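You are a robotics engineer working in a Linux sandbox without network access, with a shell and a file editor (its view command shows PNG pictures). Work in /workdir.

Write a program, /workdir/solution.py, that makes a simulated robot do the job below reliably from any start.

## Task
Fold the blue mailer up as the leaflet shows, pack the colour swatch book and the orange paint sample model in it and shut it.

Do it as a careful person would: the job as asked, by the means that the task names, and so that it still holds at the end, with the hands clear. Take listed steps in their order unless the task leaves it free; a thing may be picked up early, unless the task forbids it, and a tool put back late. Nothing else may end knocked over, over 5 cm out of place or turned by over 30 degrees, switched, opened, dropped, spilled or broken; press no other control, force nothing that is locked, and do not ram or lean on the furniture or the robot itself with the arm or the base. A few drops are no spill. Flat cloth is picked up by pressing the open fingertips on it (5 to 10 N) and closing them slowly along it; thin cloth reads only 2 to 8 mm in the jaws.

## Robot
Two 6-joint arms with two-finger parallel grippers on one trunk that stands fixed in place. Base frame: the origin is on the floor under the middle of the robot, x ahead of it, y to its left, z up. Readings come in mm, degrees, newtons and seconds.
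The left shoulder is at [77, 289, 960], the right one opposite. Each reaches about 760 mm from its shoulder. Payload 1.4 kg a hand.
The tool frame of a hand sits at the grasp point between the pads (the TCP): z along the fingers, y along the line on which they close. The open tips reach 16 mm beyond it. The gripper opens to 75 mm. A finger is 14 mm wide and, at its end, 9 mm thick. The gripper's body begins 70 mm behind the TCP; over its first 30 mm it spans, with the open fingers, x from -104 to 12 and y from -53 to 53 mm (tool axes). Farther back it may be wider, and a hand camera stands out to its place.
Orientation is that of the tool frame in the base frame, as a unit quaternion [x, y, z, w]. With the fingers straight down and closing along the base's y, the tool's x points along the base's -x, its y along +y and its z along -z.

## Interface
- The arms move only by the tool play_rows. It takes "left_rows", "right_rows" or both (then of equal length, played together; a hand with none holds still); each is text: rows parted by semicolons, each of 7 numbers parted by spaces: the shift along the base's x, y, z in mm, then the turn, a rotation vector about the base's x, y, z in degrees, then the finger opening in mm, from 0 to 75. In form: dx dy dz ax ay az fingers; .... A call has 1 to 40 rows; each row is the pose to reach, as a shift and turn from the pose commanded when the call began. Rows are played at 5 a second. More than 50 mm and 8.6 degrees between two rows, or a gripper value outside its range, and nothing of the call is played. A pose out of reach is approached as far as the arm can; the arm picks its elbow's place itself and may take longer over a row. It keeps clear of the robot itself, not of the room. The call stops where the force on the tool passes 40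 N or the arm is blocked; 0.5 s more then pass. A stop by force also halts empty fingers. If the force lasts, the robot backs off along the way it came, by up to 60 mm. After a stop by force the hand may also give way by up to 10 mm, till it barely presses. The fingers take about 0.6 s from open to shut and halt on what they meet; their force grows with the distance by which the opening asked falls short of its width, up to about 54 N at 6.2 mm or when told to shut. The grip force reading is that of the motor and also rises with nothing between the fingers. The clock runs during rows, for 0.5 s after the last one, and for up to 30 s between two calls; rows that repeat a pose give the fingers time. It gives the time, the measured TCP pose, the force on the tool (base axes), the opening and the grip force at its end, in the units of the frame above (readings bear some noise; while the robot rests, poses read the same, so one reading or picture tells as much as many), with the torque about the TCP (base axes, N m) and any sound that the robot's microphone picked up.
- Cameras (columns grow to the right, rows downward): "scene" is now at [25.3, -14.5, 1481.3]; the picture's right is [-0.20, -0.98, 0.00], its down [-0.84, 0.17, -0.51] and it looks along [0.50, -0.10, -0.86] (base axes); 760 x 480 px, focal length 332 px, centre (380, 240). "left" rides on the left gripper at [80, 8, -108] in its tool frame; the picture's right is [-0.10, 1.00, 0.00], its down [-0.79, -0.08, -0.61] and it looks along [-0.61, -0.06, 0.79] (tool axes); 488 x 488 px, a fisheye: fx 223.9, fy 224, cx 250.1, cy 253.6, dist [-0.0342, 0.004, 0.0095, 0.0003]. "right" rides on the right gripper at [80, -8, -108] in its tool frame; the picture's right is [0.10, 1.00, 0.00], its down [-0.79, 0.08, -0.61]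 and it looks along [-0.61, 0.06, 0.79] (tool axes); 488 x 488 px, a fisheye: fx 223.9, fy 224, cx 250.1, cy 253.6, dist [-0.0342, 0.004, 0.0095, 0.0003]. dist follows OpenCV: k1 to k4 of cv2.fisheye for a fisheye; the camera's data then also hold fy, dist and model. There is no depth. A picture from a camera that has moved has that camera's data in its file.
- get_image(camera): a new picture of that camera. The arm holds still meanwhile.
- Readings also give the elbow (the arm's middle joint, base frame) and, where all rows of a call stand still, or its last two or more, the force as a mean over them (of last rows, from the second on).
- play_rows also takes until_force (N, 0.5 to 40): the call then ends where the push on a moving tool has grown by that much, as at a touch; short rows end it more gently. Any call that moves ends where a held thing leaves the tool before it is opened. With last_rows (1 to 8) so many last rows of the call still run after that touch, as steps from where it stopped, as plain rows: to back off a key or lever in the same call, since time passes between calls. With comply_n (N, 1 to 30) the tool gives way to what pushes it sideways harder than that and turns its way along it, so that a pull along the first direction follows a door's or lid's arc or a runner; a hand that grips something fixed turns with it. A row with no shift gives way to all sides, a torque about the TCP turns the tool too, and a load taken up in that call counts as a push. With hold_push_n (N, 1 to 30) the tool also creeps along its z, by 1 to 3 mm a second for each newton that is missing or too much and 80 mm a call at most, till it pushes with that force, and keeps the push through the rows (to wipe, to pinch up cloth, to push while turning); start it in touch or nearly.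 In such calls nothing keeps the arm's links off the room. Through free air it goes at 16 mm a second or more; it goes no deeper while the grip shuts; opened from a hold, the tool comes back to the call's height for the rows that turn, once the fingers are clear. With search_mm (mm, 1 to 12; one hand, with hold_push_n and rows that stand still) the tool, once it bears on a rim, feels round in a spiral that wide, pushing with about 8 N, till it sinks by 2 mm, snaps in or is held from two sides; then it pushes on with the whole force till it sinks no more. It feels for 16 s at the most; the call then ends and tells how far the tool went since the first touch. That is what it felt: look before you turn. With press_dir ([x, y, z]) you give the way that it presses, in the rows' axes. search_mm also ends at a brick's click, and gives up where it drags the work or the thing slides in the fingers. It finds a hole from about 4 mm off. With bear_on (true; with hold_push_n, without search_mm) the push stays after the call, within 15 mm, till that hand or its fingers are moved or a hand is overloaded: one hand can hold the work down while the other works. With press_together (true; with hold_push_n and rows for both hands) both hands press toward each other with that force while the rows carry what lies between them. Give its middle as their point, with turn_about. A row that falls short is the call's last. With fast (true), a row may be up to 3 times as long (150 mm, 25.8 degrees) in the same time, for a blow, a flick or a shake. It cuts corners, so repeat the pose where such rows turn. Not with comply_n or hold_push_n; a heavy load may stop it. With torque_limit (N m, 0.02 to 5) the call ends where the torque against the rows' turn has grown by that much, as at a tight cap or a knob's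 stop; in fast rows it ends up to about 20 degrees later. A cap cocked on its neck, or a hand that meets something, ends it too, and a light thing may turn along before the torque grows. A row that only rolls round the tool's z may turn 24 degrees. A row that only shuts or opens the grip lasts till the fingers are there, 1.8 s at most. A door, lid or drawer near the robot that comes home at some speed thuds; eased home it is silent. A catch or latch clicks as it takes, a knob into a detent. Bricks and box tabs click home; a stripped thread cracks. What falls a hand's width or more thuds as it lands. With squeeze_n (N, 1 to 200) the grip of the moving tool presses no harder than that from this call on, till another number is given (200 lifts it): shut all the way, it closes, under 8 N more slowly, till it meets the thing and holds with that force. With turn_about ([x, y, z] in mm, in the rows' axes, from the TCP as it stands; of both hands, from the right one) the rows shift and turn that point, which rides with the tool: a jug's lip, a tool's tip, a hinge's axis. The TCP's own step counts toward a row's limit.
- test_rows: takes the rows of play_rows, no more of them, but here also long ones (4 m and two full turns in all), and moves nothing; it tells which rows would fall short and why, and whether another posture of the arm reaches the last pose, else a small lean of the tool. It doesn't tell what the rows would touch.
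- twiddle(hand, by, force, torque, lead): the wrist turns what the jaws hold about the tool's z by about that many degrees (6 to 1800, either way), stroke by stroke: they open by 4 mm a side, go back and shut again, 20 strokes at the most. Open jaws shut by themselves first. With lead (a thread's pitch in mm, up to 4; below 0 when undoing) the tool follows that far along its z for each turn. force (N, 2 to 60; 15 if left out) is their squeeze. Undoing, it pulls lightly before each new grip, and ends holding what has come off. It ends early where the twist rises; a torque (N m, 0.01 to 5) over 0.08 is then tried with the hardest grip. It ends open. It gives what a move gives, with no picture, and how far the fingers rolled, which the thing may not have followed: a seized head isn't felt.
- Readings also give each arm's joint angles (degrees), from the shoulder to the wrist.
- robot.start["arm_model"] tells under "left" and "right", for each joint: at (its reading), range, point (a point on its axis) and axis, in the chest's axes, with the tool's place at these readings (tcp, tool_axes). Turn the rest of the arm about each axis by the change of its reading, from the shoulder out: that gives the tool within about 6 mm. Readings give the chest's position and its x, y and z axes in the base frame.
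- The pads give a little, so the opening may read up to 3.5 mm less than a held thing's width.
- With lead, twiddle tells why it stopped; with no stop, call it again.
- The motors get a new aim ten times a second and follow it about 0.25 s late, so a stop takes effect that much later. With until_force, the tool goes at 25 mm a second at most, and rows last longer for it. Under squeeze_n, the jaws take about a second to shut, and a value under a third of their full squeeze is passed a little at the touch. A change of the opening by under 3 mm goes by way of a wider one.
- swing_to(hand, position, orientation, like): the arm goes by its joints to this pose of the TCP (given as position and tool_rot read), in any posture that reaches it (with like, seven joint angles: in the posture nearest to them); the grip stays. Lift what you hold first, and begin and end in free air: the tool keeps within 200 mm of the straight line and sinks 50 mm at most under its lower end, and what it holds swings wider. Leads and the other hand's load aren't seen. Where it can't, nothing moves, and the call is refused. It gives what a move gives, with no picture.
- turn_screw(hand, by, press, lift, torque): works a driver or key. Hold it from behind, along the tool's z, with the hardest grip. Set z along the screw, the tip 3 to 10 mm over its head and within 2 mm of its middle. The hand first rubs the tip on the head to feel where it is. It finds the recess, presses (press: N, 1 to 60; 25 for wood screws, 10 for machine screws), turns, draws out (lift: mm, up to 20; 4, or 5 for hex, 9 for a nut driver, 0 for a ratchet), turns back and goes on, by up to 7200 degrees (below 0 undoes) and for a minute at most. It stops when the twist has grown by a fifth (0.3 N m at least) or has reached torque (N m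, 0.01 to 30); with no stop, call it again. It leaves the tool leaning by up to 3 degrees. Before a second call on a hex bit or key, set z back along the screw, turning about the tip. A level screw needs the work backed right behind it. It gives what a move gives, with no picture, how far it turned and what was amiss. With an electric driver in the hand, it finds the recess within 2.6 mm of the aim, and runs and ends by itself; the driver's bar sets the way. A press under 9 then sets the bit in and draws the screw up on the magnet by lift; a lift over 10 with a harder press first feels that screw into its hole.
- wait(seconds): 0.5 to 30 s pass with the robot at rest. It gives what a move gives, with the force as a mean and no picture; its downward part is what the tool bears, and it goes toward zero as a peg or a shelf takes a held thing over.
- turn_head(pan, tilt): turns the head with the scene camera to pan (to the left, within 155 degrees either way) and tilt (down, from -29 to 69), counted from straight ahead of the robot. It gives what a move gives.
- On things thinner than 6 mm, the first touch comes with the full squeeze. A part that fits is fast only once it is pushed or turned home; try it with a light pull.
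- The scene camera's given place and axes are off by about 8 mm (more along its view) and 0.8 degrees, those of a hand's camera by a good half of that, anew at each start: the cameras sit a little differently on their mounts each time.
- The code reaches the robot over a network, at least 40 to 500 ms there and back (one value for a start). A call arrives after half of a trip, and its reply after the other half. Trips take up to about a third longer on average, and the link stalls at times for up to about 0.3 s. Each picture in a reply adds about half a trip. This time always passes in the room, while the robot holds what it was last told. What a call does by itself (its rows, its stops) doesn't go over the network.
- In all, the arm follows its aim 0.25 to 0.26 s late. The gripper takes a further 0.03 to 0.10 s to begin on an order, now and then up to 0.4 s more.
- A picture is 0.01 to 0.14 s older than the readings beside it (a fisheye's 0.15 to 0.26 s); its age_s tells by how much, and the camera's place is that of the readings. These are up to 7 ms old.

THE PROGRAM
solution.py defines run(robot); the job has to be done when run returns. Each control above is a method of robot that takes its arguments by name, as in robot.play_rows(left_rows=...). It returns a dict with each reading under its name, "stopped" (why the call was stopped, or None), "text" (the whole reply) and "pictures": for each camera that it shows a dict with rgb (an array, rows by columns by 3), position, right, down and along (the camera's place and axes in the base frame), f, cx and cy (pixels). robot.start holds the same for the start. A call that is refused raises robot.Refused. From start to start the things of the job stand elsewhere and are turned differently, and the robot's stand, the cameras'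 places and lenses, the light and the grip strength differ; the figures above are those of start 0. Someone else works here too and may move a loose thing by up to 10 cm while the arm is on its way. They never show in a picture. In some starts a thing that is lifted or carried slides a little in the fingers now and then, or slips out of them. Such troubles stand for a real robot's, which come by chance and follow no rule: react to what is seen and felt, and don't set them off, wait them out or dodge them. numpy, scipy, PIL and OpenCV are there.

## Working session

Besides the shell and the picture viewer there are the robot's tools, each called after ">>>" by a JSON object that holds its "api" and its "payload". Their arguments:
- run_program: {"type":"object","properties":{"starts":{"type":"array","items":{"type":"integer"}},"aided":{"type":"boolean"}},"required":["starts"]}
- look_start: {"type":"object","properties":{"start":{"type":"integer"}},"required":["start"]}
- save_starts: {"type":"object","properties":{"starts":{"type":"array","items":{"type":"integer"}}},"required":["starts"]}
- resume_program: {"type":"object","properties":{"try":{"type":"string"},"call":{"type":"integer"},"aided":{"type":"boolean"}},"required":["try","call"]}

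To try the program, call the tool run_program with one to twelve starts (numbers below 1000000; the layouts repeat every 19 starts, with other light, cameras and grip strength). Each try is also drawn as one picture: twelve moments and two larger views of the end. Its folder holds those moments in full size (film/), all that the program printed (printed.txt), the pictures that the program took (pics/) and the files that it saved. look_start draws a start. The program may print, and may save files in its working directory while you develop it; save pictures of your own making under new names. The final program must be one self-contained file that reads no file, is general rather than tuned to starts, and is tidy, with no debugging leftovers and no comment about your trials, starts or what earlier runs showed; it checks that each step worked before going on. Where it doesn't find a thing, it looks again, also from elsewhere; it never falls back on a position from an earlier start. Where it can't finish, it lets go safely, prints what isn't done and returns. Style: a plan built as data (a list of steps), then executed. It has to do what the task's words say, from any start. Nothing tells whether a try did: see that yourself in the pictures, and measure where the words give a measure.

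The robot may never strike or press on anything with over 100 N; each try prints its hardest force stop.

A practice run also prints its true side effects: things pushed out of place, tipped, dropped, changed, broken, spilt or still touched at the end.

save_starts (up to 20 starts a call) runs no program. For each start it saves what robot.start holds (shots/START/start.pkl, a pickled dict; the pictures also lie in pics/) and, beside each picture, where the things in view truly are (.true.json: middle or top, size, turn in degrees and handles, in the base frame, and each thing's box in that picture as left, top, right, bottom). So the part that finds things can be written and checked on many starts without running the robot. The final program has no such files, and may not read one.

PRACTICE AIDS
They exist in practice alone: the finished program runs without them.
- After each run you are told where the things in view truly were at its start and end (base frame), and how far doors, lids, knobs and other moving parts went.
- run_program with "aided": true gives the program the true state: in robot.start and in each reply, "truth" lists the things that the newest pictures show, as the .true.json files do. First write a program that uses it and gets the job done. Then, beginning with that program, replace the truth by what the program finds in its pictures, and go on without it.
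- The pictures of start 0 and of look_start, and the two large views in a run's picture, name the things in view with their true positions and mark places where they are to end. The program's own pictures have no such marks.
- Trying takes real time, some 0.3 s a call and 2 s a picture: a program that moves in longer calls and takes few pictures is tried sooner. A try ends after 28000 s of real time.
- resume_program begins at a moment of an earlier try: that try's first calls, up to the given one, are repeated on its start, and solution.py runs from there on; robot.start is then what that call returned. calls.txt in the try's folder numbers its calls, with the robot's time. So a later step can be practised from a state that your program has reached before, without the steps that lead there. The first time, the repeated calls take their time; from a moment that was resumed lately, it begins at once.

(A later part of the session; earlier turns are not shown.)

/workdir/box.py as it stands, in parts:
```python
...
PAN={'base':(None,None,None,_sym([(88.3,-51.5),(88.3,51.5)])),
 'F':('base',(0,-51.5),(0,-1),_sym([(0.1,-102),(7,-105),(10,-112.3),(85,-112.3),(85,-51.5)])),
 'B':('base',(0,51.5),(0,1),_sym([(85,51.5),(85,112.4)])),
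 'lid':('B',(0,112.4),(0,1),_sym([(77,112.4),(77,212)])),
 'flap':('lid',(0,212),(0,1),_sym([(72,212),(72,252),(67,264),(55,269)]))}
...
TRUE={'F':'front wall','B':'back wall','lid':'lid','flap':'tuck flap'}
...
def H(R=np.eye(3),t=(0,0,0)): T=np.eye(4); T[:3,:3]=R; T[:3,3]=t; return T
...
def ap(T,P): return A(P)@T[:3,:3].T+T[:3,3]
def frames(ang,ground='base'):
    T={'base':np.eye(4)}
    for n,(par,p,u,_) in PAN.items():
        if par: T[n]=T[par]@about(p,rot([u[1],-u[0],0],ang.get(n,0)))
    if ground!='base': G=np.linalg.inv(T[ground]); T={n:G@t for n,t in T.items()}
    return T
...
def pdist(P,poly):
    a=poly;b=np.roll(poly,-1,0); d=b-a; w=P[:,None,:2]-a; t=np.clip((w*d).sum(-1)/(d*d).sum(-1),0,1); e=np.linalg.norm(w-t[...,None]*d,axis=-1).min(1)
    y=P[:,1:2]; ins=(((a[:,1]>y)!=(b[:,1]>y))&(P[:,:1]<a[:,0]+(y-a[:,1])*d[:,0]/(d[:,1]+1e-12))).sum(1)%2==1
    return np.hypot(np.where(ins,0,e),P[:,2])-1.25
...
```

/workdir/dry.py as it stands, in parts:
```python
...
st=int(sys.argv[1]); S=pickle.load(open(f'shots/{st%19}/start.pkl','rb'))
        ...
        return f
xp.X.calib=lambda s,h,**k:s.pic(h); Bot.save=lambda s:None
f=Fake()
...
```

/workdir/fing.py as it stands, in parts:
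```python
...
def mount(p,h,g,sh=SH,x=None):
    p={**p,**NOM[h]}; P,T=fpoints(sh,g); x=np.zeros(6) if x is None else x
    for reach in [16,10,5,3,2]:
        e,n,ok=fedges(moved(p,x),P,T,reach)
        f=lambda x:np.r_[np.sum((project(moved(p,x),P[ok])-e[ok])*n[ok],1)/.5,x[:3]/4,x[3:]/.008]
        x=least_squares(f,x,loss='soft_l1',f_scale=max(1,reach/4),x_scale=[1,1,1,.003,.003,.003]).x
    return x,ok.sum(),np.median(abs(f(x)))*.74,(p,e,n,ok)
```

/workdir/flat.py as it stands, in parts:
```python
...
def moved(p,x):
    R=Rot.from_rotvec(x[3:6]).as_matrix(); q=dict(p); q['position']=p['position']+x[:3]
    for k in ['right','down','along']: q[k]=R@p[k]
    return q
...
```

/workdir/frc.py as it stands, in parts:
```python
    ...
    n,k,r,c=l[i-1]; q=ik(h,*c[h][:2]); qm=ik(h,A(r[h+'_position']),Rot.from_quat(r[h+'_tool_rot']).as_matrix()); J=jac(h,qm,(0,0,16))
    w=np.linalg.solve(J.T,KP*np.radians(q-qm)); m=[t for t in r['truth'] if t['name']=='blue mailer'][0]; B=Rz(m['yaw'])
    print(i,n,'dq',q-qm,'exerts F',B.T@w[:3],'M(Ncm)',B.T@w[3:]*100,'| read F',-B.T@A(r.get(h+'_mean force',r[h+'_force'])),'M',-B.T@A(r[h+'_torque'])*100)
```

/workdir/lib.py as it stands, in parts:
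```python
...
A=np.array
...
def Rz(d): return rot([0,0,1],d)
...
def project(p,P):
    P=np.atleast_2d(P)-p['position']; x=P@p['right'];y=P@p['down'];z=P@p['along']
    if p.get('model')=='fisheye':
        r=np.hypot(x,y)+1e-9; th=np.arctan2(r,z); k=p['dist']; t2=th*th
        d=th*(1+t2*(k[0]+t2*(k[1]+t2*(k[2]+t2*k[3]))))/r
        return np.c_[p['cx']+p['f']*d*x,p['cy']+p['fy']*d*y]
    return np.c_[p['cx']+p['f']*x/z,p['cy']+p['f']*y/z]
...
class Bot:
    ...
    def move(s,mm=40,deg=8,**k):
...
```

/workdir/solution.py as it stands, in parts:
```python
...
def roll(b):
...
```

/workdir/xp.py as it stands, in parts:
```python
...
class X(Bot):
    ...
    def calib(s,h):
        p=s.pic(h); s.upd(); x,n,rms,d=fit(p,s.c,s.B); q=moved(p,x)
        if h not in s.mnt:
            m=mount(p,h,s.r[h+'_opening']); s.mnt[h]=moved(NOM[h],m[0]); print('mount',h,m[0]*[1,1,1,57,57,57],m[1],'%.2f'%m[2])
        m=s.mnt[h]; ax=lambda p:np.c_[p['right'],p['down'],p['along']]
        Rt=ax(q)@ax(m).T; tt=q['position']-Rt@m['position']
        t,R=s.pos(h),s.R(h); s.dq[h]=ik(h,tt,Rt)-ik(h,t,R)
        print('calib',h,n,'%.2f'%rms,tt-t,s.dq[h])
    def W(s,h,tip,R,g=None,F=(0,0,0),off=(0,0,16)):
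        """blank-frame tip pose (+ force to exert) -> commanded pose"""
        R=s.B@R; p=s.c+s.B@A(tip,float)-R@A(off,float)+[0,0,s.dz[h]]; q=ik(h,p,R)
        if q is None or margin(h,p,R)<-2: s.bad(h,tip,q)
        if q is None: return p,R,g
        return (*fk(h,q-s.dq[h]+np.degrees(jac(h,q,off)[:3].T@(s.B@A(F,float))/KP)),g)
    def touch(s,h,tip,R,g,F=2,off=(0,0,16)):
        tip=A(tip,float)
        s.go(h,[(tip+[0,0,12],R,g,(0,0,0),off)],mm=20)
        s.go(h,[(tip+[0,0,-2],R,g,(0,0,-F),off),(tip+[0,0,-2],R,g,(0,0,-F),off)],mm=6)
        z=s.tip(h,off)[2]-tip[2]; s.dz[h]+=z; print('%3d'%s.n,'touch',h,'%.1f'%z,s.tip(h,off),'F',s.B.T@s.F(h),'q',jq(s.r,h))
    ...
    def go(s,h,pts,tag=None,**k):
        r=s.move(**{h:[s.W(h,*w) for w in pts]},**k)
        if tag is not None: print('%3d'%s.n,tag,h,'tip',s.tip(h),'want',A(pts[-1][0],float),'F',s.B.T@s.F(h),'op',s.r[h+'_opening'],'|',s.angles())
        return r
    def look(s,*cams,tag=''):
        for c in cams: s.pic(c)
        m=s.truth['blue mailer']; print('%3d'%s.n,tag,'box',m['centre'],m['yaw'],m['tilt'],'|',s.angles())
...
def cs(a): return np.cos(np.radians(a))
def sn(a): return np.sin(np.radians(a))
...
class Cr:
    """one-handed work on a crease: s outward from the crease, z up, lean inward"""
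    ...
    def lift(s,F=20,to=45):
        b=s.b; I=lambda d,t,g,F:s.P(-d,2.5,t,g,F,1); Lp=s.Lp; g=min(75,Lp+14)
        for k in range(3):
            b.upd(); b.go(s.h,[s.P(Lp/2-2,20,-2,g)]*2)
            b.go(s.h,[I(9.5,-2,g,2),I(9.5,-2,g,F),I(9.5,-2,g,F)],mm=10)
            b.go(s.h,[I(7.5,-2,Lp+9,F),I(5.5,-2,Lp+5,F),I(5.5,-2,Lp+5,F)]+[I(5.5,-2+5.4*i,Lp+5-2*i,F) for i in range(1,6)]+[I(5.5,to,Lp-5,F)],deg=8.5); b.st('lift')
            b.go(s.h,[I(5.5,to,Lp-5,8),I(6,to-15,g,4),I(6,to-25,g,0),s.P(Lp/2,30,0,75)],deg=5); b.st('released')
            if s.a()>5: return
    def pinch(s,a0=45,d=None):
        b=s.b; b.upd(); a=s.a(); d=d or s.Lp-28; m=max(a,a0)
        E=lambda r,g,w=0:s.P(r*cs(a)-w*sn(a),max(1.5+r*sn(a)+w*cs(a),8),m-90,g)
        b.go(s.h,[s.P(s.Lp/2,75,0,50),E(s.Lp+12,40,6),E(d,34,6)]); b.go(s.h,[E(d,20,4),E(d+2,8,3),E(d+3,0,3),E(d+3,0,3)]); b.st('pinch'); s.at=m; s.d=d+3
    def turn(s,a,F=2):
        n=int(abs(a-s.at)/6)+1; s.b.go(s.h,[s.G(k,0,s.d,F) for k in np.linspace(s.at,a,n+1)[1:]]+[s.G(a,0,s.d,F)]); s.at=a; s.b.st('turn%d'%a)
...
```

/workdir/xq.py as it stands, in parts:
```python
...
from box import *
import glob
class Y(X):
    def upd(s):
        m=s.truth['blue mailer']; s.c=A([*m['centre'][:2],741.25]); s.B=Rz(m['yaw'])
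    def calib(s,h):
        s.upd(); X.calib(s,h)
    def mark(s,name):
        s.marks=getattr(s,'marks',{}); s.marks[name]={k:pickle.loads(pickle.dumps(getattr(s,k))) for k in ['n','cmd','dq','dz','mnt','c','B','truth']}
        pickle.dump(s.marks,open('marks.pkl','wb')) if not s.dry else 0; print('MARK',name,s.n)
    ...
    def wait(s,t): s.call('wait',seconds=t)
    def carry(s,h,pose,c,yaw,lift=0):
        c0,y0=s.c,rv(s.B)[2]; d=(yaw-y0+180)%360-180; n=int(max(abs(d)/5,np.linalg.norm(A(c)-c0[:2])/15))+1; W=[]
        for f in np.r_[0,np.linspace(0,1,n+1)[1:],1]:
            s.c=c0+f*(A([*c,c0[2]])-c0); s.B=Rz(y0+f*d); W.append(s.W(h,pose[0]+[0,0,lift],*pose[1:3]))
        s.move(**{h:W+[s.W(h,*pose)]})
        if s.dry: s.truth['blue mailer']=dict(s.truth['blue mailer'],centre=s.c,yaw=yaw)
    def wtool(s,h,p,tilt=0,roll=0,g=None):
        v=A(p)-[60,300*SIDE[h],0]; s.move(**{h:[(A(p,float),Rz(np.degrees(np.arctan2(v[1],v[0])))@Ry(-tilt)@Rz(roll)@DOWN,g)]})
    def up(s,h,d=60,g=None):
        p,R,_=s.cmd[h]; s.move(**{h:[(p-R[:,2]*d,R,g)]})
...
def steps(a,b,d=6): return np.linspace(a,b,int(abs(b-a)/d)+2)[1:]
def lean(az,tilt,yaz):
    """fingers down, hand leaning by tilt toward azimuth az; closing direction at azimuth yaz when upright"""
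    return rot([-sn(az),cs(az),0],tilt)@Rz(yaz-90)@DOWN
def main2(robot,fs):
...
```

View /workdir/v/m.png

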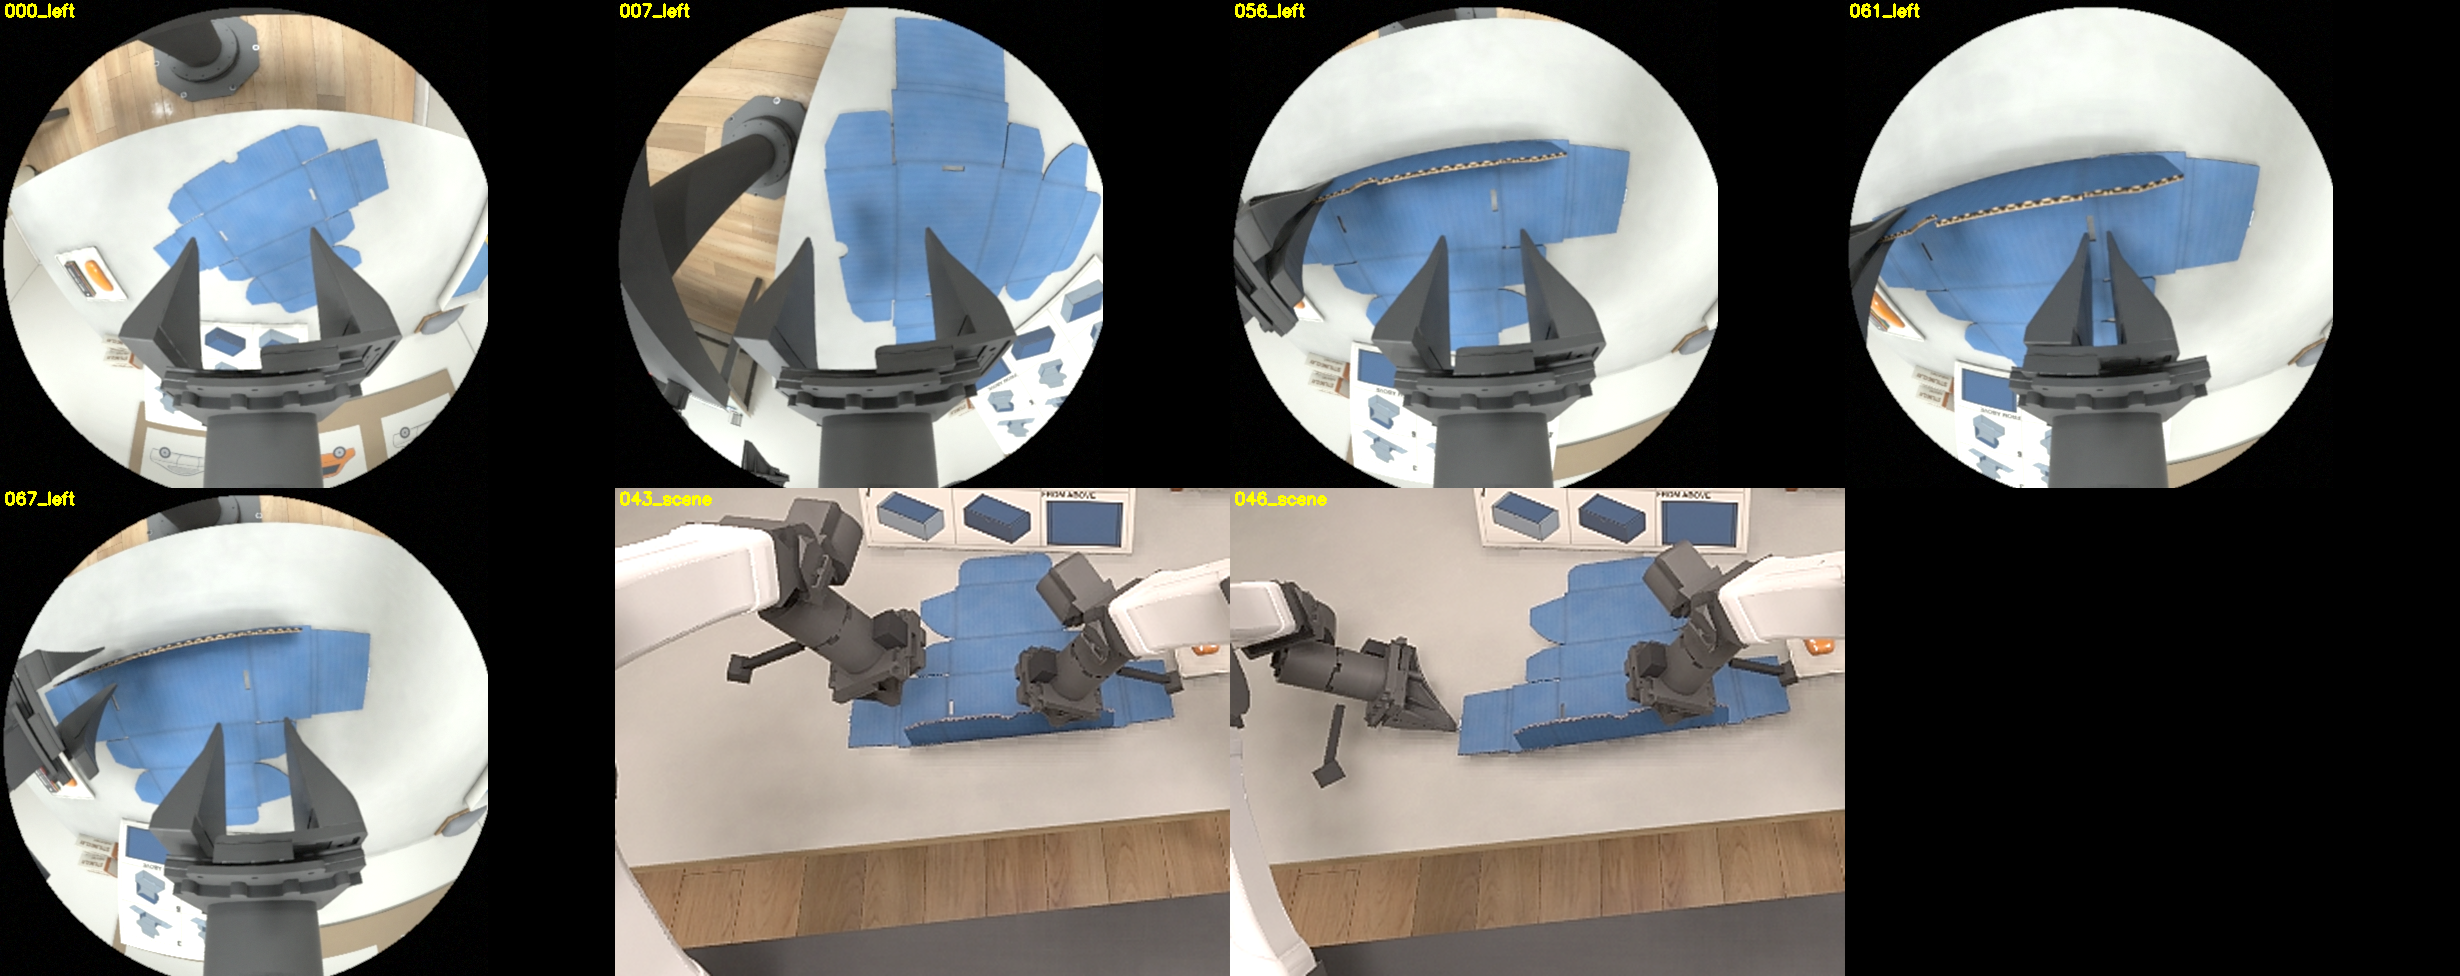

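```bash
cd /workdir; cat > vis.py <<'E'
"""articulated edge fit"""
from box import *
from flat import moved
from scipy.ndimage import map_coordinates
NAMES=[n for n in PAN if n!='base']
def chain(n): return [] if n=='base' else chain(PAN[n][0])+[n]
CH={n:[NAMES.index(k) for k in chain(n)] for n in PAN}
def _rim():
    out=[]
    for k,(n,(par,p,u,poly)) in enumerate(PAN.items()):
        sg=np.sign(np.sum(poly[:,0]*np.roll(poly[:,1],-1)-poly[:,1]*np.roll(poly[:,0],-1)))
        for a,b in zip(poly,np.roll(poly,-1,0)):
            Ln=np.linalg.norm(b-a)
            if Ln<8: continue
            d=(b-a)/Ln; m=max(1,int(Ln/4))
            for f in (np.arange(m)+.5)/m:
                q=a+(b-a)*f; nn=sg*A([d[1],-d[0]])
                if min(f,1-f)*Ln<2.5: continue
                nb=[j for j,v in enumerate(PAN.values()) if j!=k and pdist(A([[*(q+nn*1.),0]]),v[3])[0]<-1.2]
                out.append([k,*q,*nn,nb[0] if nb else -1])
    return A(out)
RIM=_rim(); PN=list(PAN)
def inside(q,poly):
    a=poly;b=np.roll(poly,-1,0); y=q[:,1:2]
    return (((a[:,1]>y)!=(b[:,1]>y))&(q[:,:1]<a[:,0]+(y-a[:,1])*(b[:,0]-a[:,0])/(b[:,1]-a[:,1]+1e-12))).sum(1)%2==1
def hits(o,D,T):
    """distance along rays D from o to every panel (inf: missed)"""
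    out=np.full((len(PN),len(D)),np.inf)
    for k,n in enumerate(PN):
        t=T[n]; lo=(o-t[:3,3])@t[:3,:3]; ld=D@t[:3,:3]; s=-lo[2]/np.where(abs(ld[:,2])<1e-9,1e-9,ld[:,2])
        out[k]=np.where((s>0)&inside(lo[:2]+ld[:,:2]*s[:,None],PAN[n][3]),s,np.inf)
    return out
def world(pose,ang): return {n:pose@t for n,t in frames(ang).items()}
def rim(p,T,cull=True):
    """visible rim points of the faces turned to the camera"""
    k=RIM[:,0].astype(int); M=A([T[n] for n in PN]); m=M[k]; o=p['position']; nz=m[:,:3,2]
    P=np.einsum('nij,nj->ni',m[:,:3,:2],RIM[:,1:3])+m[:,:3,3]; N=np.einsum('nij,nj->ni',m[:,:3,:2],RIM[:,3:5])
    v=o-P; d=np.linalg.norm(v,axis=1); face=np.sum(v*nz,1)/d; nb=RIM[:,5].astype(int); nn=M[nb][:,:3,2]; fn=np.sum(v*nn,1)/d
    P=P+1.25*nz*np.sign(face)[:,None]
    ok=(abs(face)>.12)&((nb<0)|(np.sum(nn*nz,1)<.9))
    D=P-2*N-o; d=np.linalg.norm(D,axis=1); D/=d[:,None]; ok&=D@p['along']>.3
    i=np.flatnonzero(ok); h=hits(o,D[i],T); h[k[i],np.arange(len(i))]=np.inf; i=i[h.min(0)>d[i]-3]
    D=P[i]+3*N[i]/np.maximum(abs(face[i]),.4)[:,None]-o; D/=np.linalg.norm(D,axis=1)[:,None]; h=hits(o,D,T); h[k[i],np.arange(len(i))]=np.inf; h=h.min(0)
    free=np.isinf(h); cut=(nb[i]<0)&(np.sum(v[i]*N[i],1)/d[i]>.25); keep=free|(h>d[i]-6)&((nb[i]>=0)|(h>d[i]+8))
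    i=i[keep]; return dict(P=P[i],N=N[i],S=np.cross(nz[i],N[i]),k=k[i],sure=(free|cut)[keep])
def prep(p):
    if 'b' not in p:
        im=p['rgb'].astype(np.float32); s=im.sum(2); m=(s>np.percentile(s,70))&(abs(im[...,2]-im[...,0])<.1*s); w=np.median(im[m],0); im=im/w
        p['im']=im; p['b']=im[...,2]-im[...,0]; p['s']=im.mean(2)
    return p
def search(p,e,reach):
    u=project(p,e['P']); t=project(p,e['P']+e['S']*.5)-u; t/=np.linalg.norm(t,axis=1)[:,None]+1e-9; n=np.c_[t[:,1],-t[:,0]]
    n*=np.sign(np.sum(n*(project(p,e['P']+e['N']*.5)-u),1))[:,None]
    s=np.arange(-reach-3,reach+3.01,.5); G=u[:,None,None]+s[None,:,None,None]*n[:,None,None]+A([-2,0,2])[None,None,:,None]*t[:,None,None]
    b,l=(map_coordinates(p[c],[G[...,1],G[...,0]],order=1).mean(2) for c in 'bs')
    blue=b/(l+.05)>.3; dark=(b/(l+.05)<.2)&(l<.33)
    g=(b[:,4:-8]+b[:,5:-7]-b[:,7:-5]-b[:,8:-4])/2/(np.maximum(b[:,2:-10],b[:,10:-2])+.04)
    g=np.where(e['sure'][:,None],np.where(dark[:,12:],0,g),np.where(blue[:,12:]&blue[:,8:-4],2.5*abs(g),0))*blue[:,:-12]*blue[:,2:-10]
    s=s[6:-6]; k=(np.minimum(g,.6)+.1*g-.15*abs(s)/reach).argmax(1); i=np.arange(len(u)); k0=np.clip(k,1,len(s)-2)
    for _ in range(3): k0=np.clip(k0+np.where(g[i,k0+1]>g[i,k0],1,np.where(g[i,k0-1]>g[i,k0],-1,0)),1,len(s)-2)
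    a,m,c=g[i,k0-1],g[i,k0],g[i,k0+1]; off=s[k0]+.5*np.clip(.5*(a-c)/np.minimum(a-2*m+c,-1e-6),-.5,.5)
    seen=~dark[:,len(b[0])//2-6:len(b[0])//2+7].any(1)&(u>3).all(1)&(u<A(p['b'].shape[::-1])-4).all(1)
    return u,n,off,(m>.22)&(m>=a)&(m>=c),seen
def fit(pics,pose,ang,sig_pose,sig_ang,sig_cam,reaches=(20,14,10,6,4,3,2)):
    """pose: 4x4 of the base. sig_*: prior spreads (mm, deg). Returns pose, angles, camera corrections, report"""
    na=len(NAMES); x=np.zeros(6+na+6*len(pics)); sig=np.r_[sig_pose,[sig_ang.get(n,1.) for n in NAMES],np.ravel(sig_cam)]; r=np.radians(1)
    def state(x): return H(Rot.from_rotvec(x[3:6]*r).as_matrix()@pose[:3,:3],pose[:3,3]+x[:3]),{n:ang.get(n,0)+x[6+i] for i,n in enumerate(NAMES)},[moved(prep(p),x[6+na+6*i:][:6]*[1,1,1,r,r,r]) for i,p in enumerate(pics)]
    for reach in reaches:
        ps,an,qs=state(x); T=world(ps,an); Js=[];Rs=[];Ws=[]; rep=[]
        ax=[T[n][:3,:3]@[PAN[n][2][1],-PAN[n][2][0],0] for n in NAMES]; pv=[ap(T[n],[*PAN[n][1],0]) for n in NAMES]
        for i,q in enumerate(qs):
            e=rim(q,T); u,n,off,g,seen=search(q,e,reach*(1 if 'dist' in q else .6)+.5); rep.append((e,u,n,off,g,seen))
            P,k=e['P'][g],e['k'][g]; d=np.stack([np.sum((project(q,P+v*.1)-u[g])*n[g],1)*10 for v in np.eye(3)],1); J=np.zeros((len(P),len(x)))
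            J[:,:3]=d; J[:,3:6]=np.cross(P-ps[:3,3],d)*r; c=6+na+6*i; J[:,c:c+3]=-d; J[:,c+3:c+6]=-np.cross(P-q['position'],d)*r
            for j,nm in enumerate(NAMES): m=np.isin(k,[a for a,b in enumerate(PN) if j in CH[b]]); J[m,6+j]=np.cross(P[m]-pv[j],d[m])@ax[j]*r
            Js.append(J);Rs.append(off[g]);Ws.append(np.where(e['sure'][g],1,.4))
        J,y,w0=np.concatenate(Js),np.concatenate(Rs),np.concatenate(Ws); dx=np.zeros(len(x))
        for sc in (reach,reach/2,reach/3,reach/4,reach/4):
            w=w0/(1+((y-J@dx)/max(sc,.6))**2)/max(1.5,reach/2)**2; Hs=(J.T*w)@J+np.diag(sig**-2.); dx=np.linalg.solve(Hs,(J.T*w)@y-x/sig**2)
        x+=dx
    ps,an,qs=state(x); sd=np.sqrt(np.diag(np.linalg.inv(Hs)))
    return dict(pose=ps,ang=an,cams=qs,sd=dict(zip(NAMES,sd[6:])),rep=rep,n=len(y),rms=1.48*np.median(abs(y-J@dx)),share=[(g&seen&e['sure']&(abs(off)<1.5)).sum()/max(1,(seen&e['sure']).sum()) for e,u,n,off,g,seen in rep])
def overlay(f,i=0,sc=2):
    im=cv2.resize((np.clip(f['cams'][i]['im'][...,::-1]*.9,0,1)**.8*255).astype(np.uint8),None,fx=sc,fy=sc,interpolation=cv2.INTER_CUBIC); e,u,n,off,g,seen=f['rep'][i]
    for a,b,c,d in zip(u,g,e['sure'],seen): cv2.circle(im,tuple(((a+.5)*sc).astype(int)),1,((0,255,0) if c else (0,255,255)) if b else (0,0,255) if d else (128,128,128),-1)
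    return im
def truth_state(truth):
    T={t['name'].replace('blue mailer ',''):t for t in truth}; m=T['blue mailer']
    return H(Rz(m['yaw']),[*m['centre'][:2],741.25]),{k:T[v]['now'] for k,v in TRUE.items() if v in T}
E
cat > /tmp/t.py <<'E'
import sys,time; sys.path.insert(0,'/workdir')
from vis import *
l=pickle.load(open('runs/019_start4/log.pkl','rb')); ims=[]
for i,(n,k,r,c) in enumerate(l):
    if n=='get_image' and i in (2,6,23,43,48,53):
        p=r['pictures'][k['camera']]; pose,ang=truth_state(r['truth']); t=time.time()
        a0={**ang,'F':ang['F']-8}
        f=fit([p],pose,a0,[.1]*6,{'F':20,'lfe':10,'rfe':10,'lo':5},[8,8,8,3,3,3])
        print(i+1,k['camera'],f['n'],'%.2f'%f['rms'],'%.2f'%f['share'][0],'F',ang['F'],'%.1f %.1f'%(f['ang']['F'],f['sd']['F']),'lfe %.1f'%f['ang']['lfe'],f['cams'][0]['position']-p['position'],'%.2fs'%(time.time()-t))
        im=overlay(f); ims.append(im[:660,100:900] if 'dist' in p else im[250:910,200:1000])
cv2.imwrite('v/m.png',np.vstack([np.hstack(ims[1:3]),np.hstack(ims[3:5])]))
E
python3 /tmp/t.py
```

```text
3 right 242 0.15 0.99 F 0.0 0.7 1.6 lfe 1.1 [ 8.8 -0.7 -4.7] 0.23s
24 scene 210 0.33 0.98 F 66.5 58.5 20.0 lfe -1.2 [  5.9   1.8 -10.4] 0.22s
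44 left 117 0.20 0.97 F 90.6 82.6 20.0 lfe 1.3 [-1.6 -4.8 -6.3] 0.24s
49 left 118 0.30 0.84 F 90.6 82.6 20.0 lfe 1.3 [-2.3 -5.5 -6.4] 0.24s
54 left 152 0.35 0.81 F 83.0 75.0 20.0 lfe 1.3 [-2.9 -3.4 -6.4] 0.26s
```

View /workdir/v/m.png

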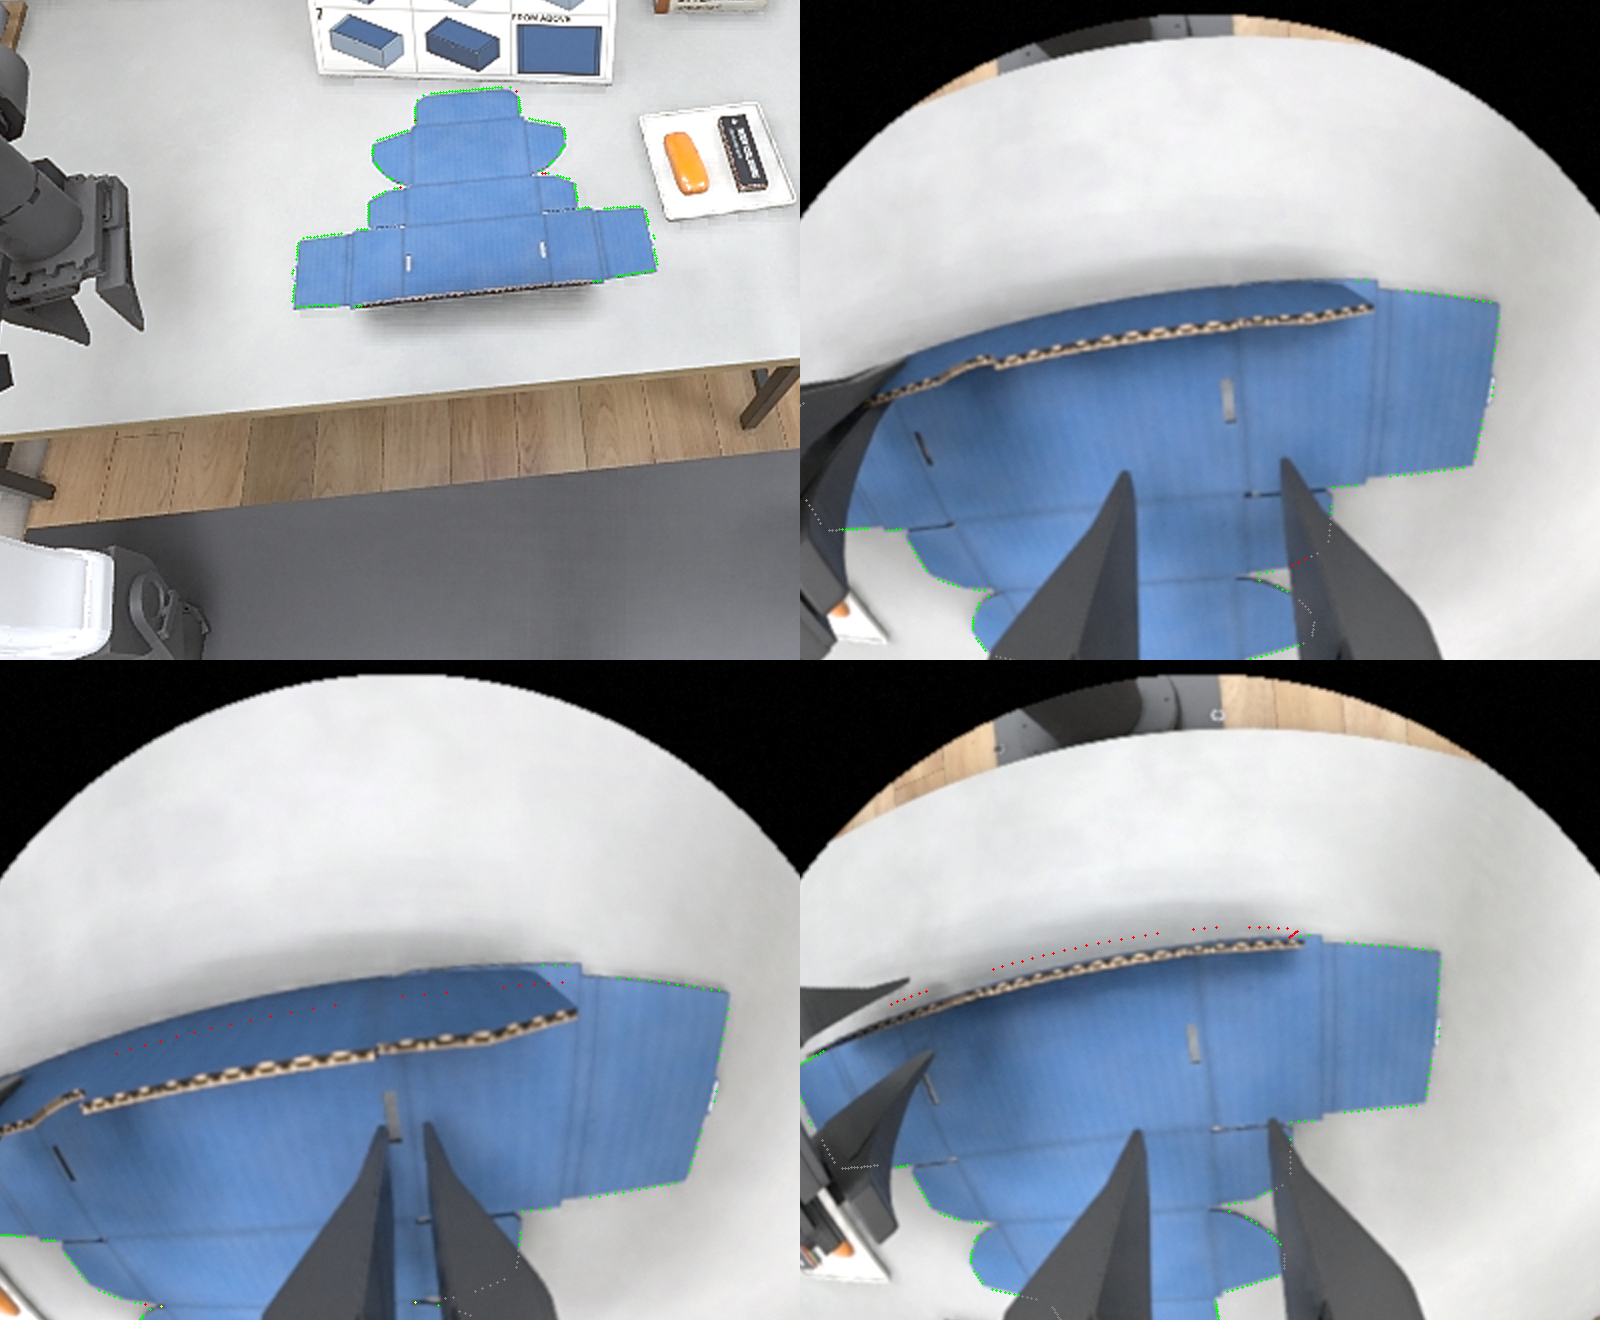

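```bash
cd /workdir; python3 - <<'E'
s=open('xq.py').read()
s=s.replace("import glob\n","import glob,vis\n")
s=s.replace("""        s.upd(); X.calib(s,h)
""","""        p=s.pic(h); s.upd()
        if s.dry: return
        ang=s.a(); f=vis.fit([p],H(s.B,s.c),ang,[.1,.1,.1+s.loose*20,.1+s.loose*5,.1+s.loose*5,.1],{n:1 if n in ang else 5 for n in PAN},[10,10,10,4,4,4],reaches=(30,20,14,10,6,4,3,2)); q=f['cams'][0]
        if h not in s.mnt: s.mnt[h]=moved(NOM[h],mount(p,h,s.r[h+'_opening'])[0])
        m=s.mnt[h]; ax=lambda p:np.c_[p['right'],p['down'],p['along']]; Rt=ax(q)@ax(m).T; tt=q['position']-Rt@m['position']
        t,R=s.pos(h),s.R(h); old=fk(h,ik(h,t,R)+s.dq[h])[0]; s.dq[h]=ik(h,tt,Rt)-ik(h,t,R); s.dz[h]=0
        print('calib',h,f['n'],'%.2f'%f['share'][0],'new-old',tt-old,s.dq[h])
    loose=0
    def qm(s,h): return ik(h,s.pos(h),s.R(h))
    def follow(s,h,poses,keep=.85,most=9,track=True,tag=None):
        for w in poses:
            if track: s.upd()
            d=(ik(h,*s.cmd[h][:2])-s.qm(h))*keep; d*=min(1,most/max(abs(d).max(),1e-6)); p,R,g=s.W(h,*w); q=ik(h,p,R)
            if q is not None: p,R=fk(h,q+d)
            s.move(mm=12,deg=5,**{h:[(p,R,g)]})
        if tag: s.upd() if track else 0; s.st(tag,h,poses[-1][4] if len(poses[-1])>4 else (0,0,16))
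""")
open('xq.py','w').write(s)
E
sed -i '/^xp.X.calib=/s/xp.X.calib=lambda s,h,\*\*k:s.pic(h); //' dry.py
cat > solution.py <<'E'
import sys; sys.path.insert(0,'/workdir')
from xq import *
def FP(f,g=0,F=0,x=0,psi=0,fl=0,s=20,dz=0,back=0):
    t,R=pinch(frames({'F':f})['F'],(x,-51.5-s),(-sn(psi),cs(psi)),fl); return (t+[0,0,dz]-R[:,2]*back,R,g,(0,0,-F))
RH=lambda f,**k:FP(f,x=50,psi=30,fl=1,s=25,**k)
def ear(b,h,name,to,ang,hold=10):
    sx=-1 if name[0]=='l' else 1; sy=-1 if name[1]=='f' else 1; Rt=Rx(-10*sy)@lean(90-90*sx,42,-90*sx)
    def P(e,up=0):
        T=frames({**ang,name:e})[name]; return (ap(T,[sx*125,sy*(51.5+28),-5])+[0,0,up],Rt,0)
    b.go(h,[P(-25,70)]); b.calib(h); b.go(h,[P(-25,30),P(-15)]); b.st('at ear',h)
    for lo,hi in ((-10,30),(30,75),(75,to)): b.follow(h,[P(e) for e in steps(lo,hi,12)],tag='ear%d'%hi)
    b.wait(hold); b.follow(h,[P(to-30),P(to-60)],keep=.5); b.go(h,[P(e) for e in steps(to-60,40,15)]+[P(40,90)]); b.st('ear rest',h)
def A2(b):
    b.wtool(R,(300,-250,950)); b.wtool(R,(400,-50,900),20); b.calib(R); b.wtool(R,(250,-350,950))
    c=Cr(b,'front wall',(-55,-51.5),(0,-1),61,flip=0)
    b.go(L,[c.P(30,60,0,75)]); b.calib(L); p=c.P(-9,1.25,-2,75,0,1); b.touch(L,p[0],p[1],75,off=p[4]); b.dz[L]-=1.25
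    c.lift(to=38); c.pinch(d=20); b.dz[L]+=1.25; c.turn(90,0); P=lambda *a,**k:FP(*a,x=-55,s=23+15,**k)
    b.carry(L,P(90),(450,170),-25,3); b.go(L,[P(k,F=1) for k in steps(90,140)]); b.wait(10); b.st('over'); b.go(L,[P(k) for k in steps(140,75)])
    b.carry(L,P(75),(420,50),-92,3); b.go(L,[P(75,g=40)]*3); b.up(L,90); b.wtool(L,(300,350,950)); b.look('scene'); b.st('rest'); b.upd(); f=75 if b.dry else b.a()['F']
    b.go(R,[RH(f,g=40,back=130,dz=30),RH(f,g=40,back=60)]); b.calib(R); b.go(R,[RH(f,g=30),RH(f,g=0),RH(f,g=0),RH(f,g=0)]); b.st('Rpinch',R)
    b.go(R,[RH(k,F=2) for k in steps(f,90)]+[RH(90,F=14)]*2); b.st('R90',R); b.upd(); b.mark('held')
    ear(b,L,'lfe',135,{'F':90}); b.look('scene'); b.upd(); b.mark('ear')
    S=lambda x,z,t,g=0:(A([x,0,z]),lean(180,t,180),g)
    b.go(L,[S(-225,70,35),S(-235,30,48)]); b.calib(L); b.go(R,[RH(90,dz=50)]); b.st('lifted',R)
    b.go(L,[S(-235,10,48),S(-196,10,48),S(-196,45,48)]); b.st('under')
    b.go(R,[RH(90,F=3),RH(90,F=14)]); b.st('down',R); b.look('scene')
    Q=lambda a,t:S(-88.3-105*cs(a)-4*sn(a),105*sn(a)-4*cs(a),t)
    for lo,hi in ((25,60),(60,90)): b.follow(L,[Q(a,np.interp(a,[30,90],[48,20])) for a in steps(lo,hi,10)],tag='side%d'%hi)
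    b.look('scene'); b.mark('up'); roll(b)
def roll(b):
    def O(a,r=42,t=0,g=None):
        x=-85+r*sn(a)-2*cs(a); z=61+r*cs(a)+2*sn(a); g=max(0,x+91) if g is None else g
        return (A([x,0,z]),lean(180,t,180),g,Z,(0,-g/2,16))
    for lo,hi in ((0,45),(45,90),(90,125),(125,155),(155,175)):
        b.follow(L,[O(a,t=np.interp(a,[0,90],[20,0]),g=0 if a<40 else None) for a in steps(lo,hi,13)],tag='roll%d'%hi)
        if hi in (90,175): b.look('scene',L)
    b.go(L,[(A([-85,0,19]),lean(180,0,180),g) for g in (8,0,0,0)]); b.st('squeeze'); b.mark('sq')
    b.go(L,[(A([-85,0,z]),lean(180,0,180),40) for z in (19,19,19,100)]); b.st('let go')
    b.go(R,[RH(90)]+[RH(90,g=40)]*4); b.st('R open',R); b.look('scene',L); b.mark('one')
def run(robot): main2(robot,A2)
E
python3 dry.py 4
```

```text
dry ok 98 calls 130 s
```

```bash
cd /workdir; ls; wc -l *.py; cat solution.py
```

```text
__pycache__
box.py
dry.py
dump.py
fing.py
flat.py
frc.py
lay.py
lg
lib.py
mont.py
pics
runs
shots
solution.py
start0
v
vis.py
xp.py
xq.py
   74 box.py
   36 dry.py
    7 dump.py
   32 fing.py
   41 flat.py
    6 frc.py
    6 lay.py
  127 lib.py
   15 mont.py
   40 solution.py
   89 vis.py
   98 xp.py
   65 xq.py
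  636 total
import sys; sys.path.insert(0,'/workdir')
from xq import *
def FP(f,g=0,F=0,x=0,psi=0,fl=0,s=20,dz=0,back=0):
    t,R=pinch(frames({'F':f})['F'],(x,-51.5-s),(-sn(psi),cs(psi)),fl); return (t+[0,0,dz]-R[:,2]*back,R,g,(0,0,-F))
RH=lambda f,**k:FP(f,x=50,psi=30,fl=1,s=25,**k)
def ear(b,h,name,to,ang,hold=10):
    sx=-1 if name[0]=='l' else 1; sy=-1 if name[1]=='f' else 1; Rt=Rx(-10*sy)@lean(90-90*sx,42,-90*sx)
    def P(e,up=0):
        T=frames({**ang,name:e})[name]; return (ap(T,[sx*125,sy*(51.5+28),-5])+[0,0,up],Rt,0)
    b.go(h,[P(-25,70)]); b.calib(h); b.go(h,[P(-25,30),P(-15)]); b.st('at ear',h)
    for lo,hi in ((-10,30),(30,75),(75,to)): b.follow(h,[P(e) for e in steps(lo,hi,12)],tag='ear%d'%hi)
    b.wait(hold); b.follow(h,[P(to-30),P(to-60)],keep=.5); b.go(h,[P(e) for e in steps(to-60,40,15)]+[P(40,90)]); b.st('ear rest',h)
def A2(b):
    b.wtool(R,(300,-250,950)); b.wtool(R,(400,-50,900),20); b.calib(R); b.wtool(R,(250,-350,950))
    c=Cr(b,'front wall',(-55,-51.5),(0,-1),61,flip=0)
    b.go(L,[c.P(30,60,0,75)]); b.calib(L); p=c.P(-9,1.25,-2,75,0,1); b.touch(L,p[0],p[1],75,off=p[4]); b.dz[L]-=1.25
    c.lift(to=38); c.pinch(d=20); b.dz[L]+=1.25; c.turn(90,0); P=lambda *a,**k:FP(*a,x=-55,s=23+15,**k)
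    b.carry(L,P(90),(450,170),-25,3); b.go(L,[P(k,F=1) for k in steps(90,140)]); b.wait(10); b.st('over'); b.go(L,[P(k) for k in steps(140,75)])
    b.carry(L,P(75),(420,50),-92,3); b.go(L,[P(75,g=40)]*3); b.up(L,90); b.wtool(L,(300,350,950)); b.look('scene'); b.st('rest'); b.upd(); f=75 if b.dry else b.a()['F']
    b.go(R,[RH(f,g=40,back=130,dz=30),RH(f,g=40,back=60)]); b.calib(R); b.go(R,[RH(f,g=30),RH(f,g=0),RH(f,g=0),RH(f,g=0)]); b.st('Rpinch',R)
    b.go(R,[RH(k,F=2) for k in steps(f,90)]+[RH(90,F=14)]*2); b.st('R90',R); b.upd(); b.mark('held')
    ear(b,L,'lfe',135,{'F':90}); b.look('scene'); b.upd(); b.mark('ear')
    S=lambda x,z,t,g=0:(A([x,0,z]),lean(180,t,180),g)
    b.go(L,[S(-225,70,35),S(-235,30,48)]); b.calib(L); b.go(R,[RH(90,dz=50)]); b.st('lifted',R)
    b.go(L,[S(-235,10,48),S(-196,10,48),S(-196,45,48)]); b.st('under')
    b.go(R,[RH(90,F=3),RH(90,F=14)]); b.st('down',R); b.look('scene')
    Q=lambda a,t:S(-88.3-105*cs(a)-4*sn(a),105*sn(a)-4*cs(a),t)
    for lo,hi in ((25,60),(60,90)): b.follow(L,[Q(a,np.interp(a,[30,90],[48,20])) for a in steps(lo,hi,10)],tag='side%d'%hi)
    b.look('scene'); b.mark('up'); roll(b)
def roll(b):
    def O(a,r=42,t=0,g=None):
        x=-85+r*sn(a)-2*cs(a); z=61+r*cs(a)+2*sn(a); g=max(0,x+91) if g is None else g
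        return (A([x,0,z]),lean(180,t,180),g,Z,(0,-g/2,16))
    for lo,hi in ((0,45),(45,90),(90,125),(125,155),(155,175)):
        b.follow(L,[O(a,t=np.interp(a,[0,90],[20,0]),g=0 if a<40 else None) for a in steps(lo,hi,13)],tag='roll%d'%hi)
        if hi in (90,175): b.look('scene',L)
    b.go(L,[(A([-85,0,19]),lean(180,0,180),g) for g in (8,0,0,0)]); b.st('squeeze'); b.mark('sq')
    b.go(L,[(A([-85,0,z]),lean(180,0,180),40) for z in (19,19,19,100)]); b.st('let go')
    b.go(R,[RH(90)]+[RH(90,g=40)]*4); b.st('R open',R); b.look('scene',L); b.mark('one')
def run(robot): main2(robot,A2)
```

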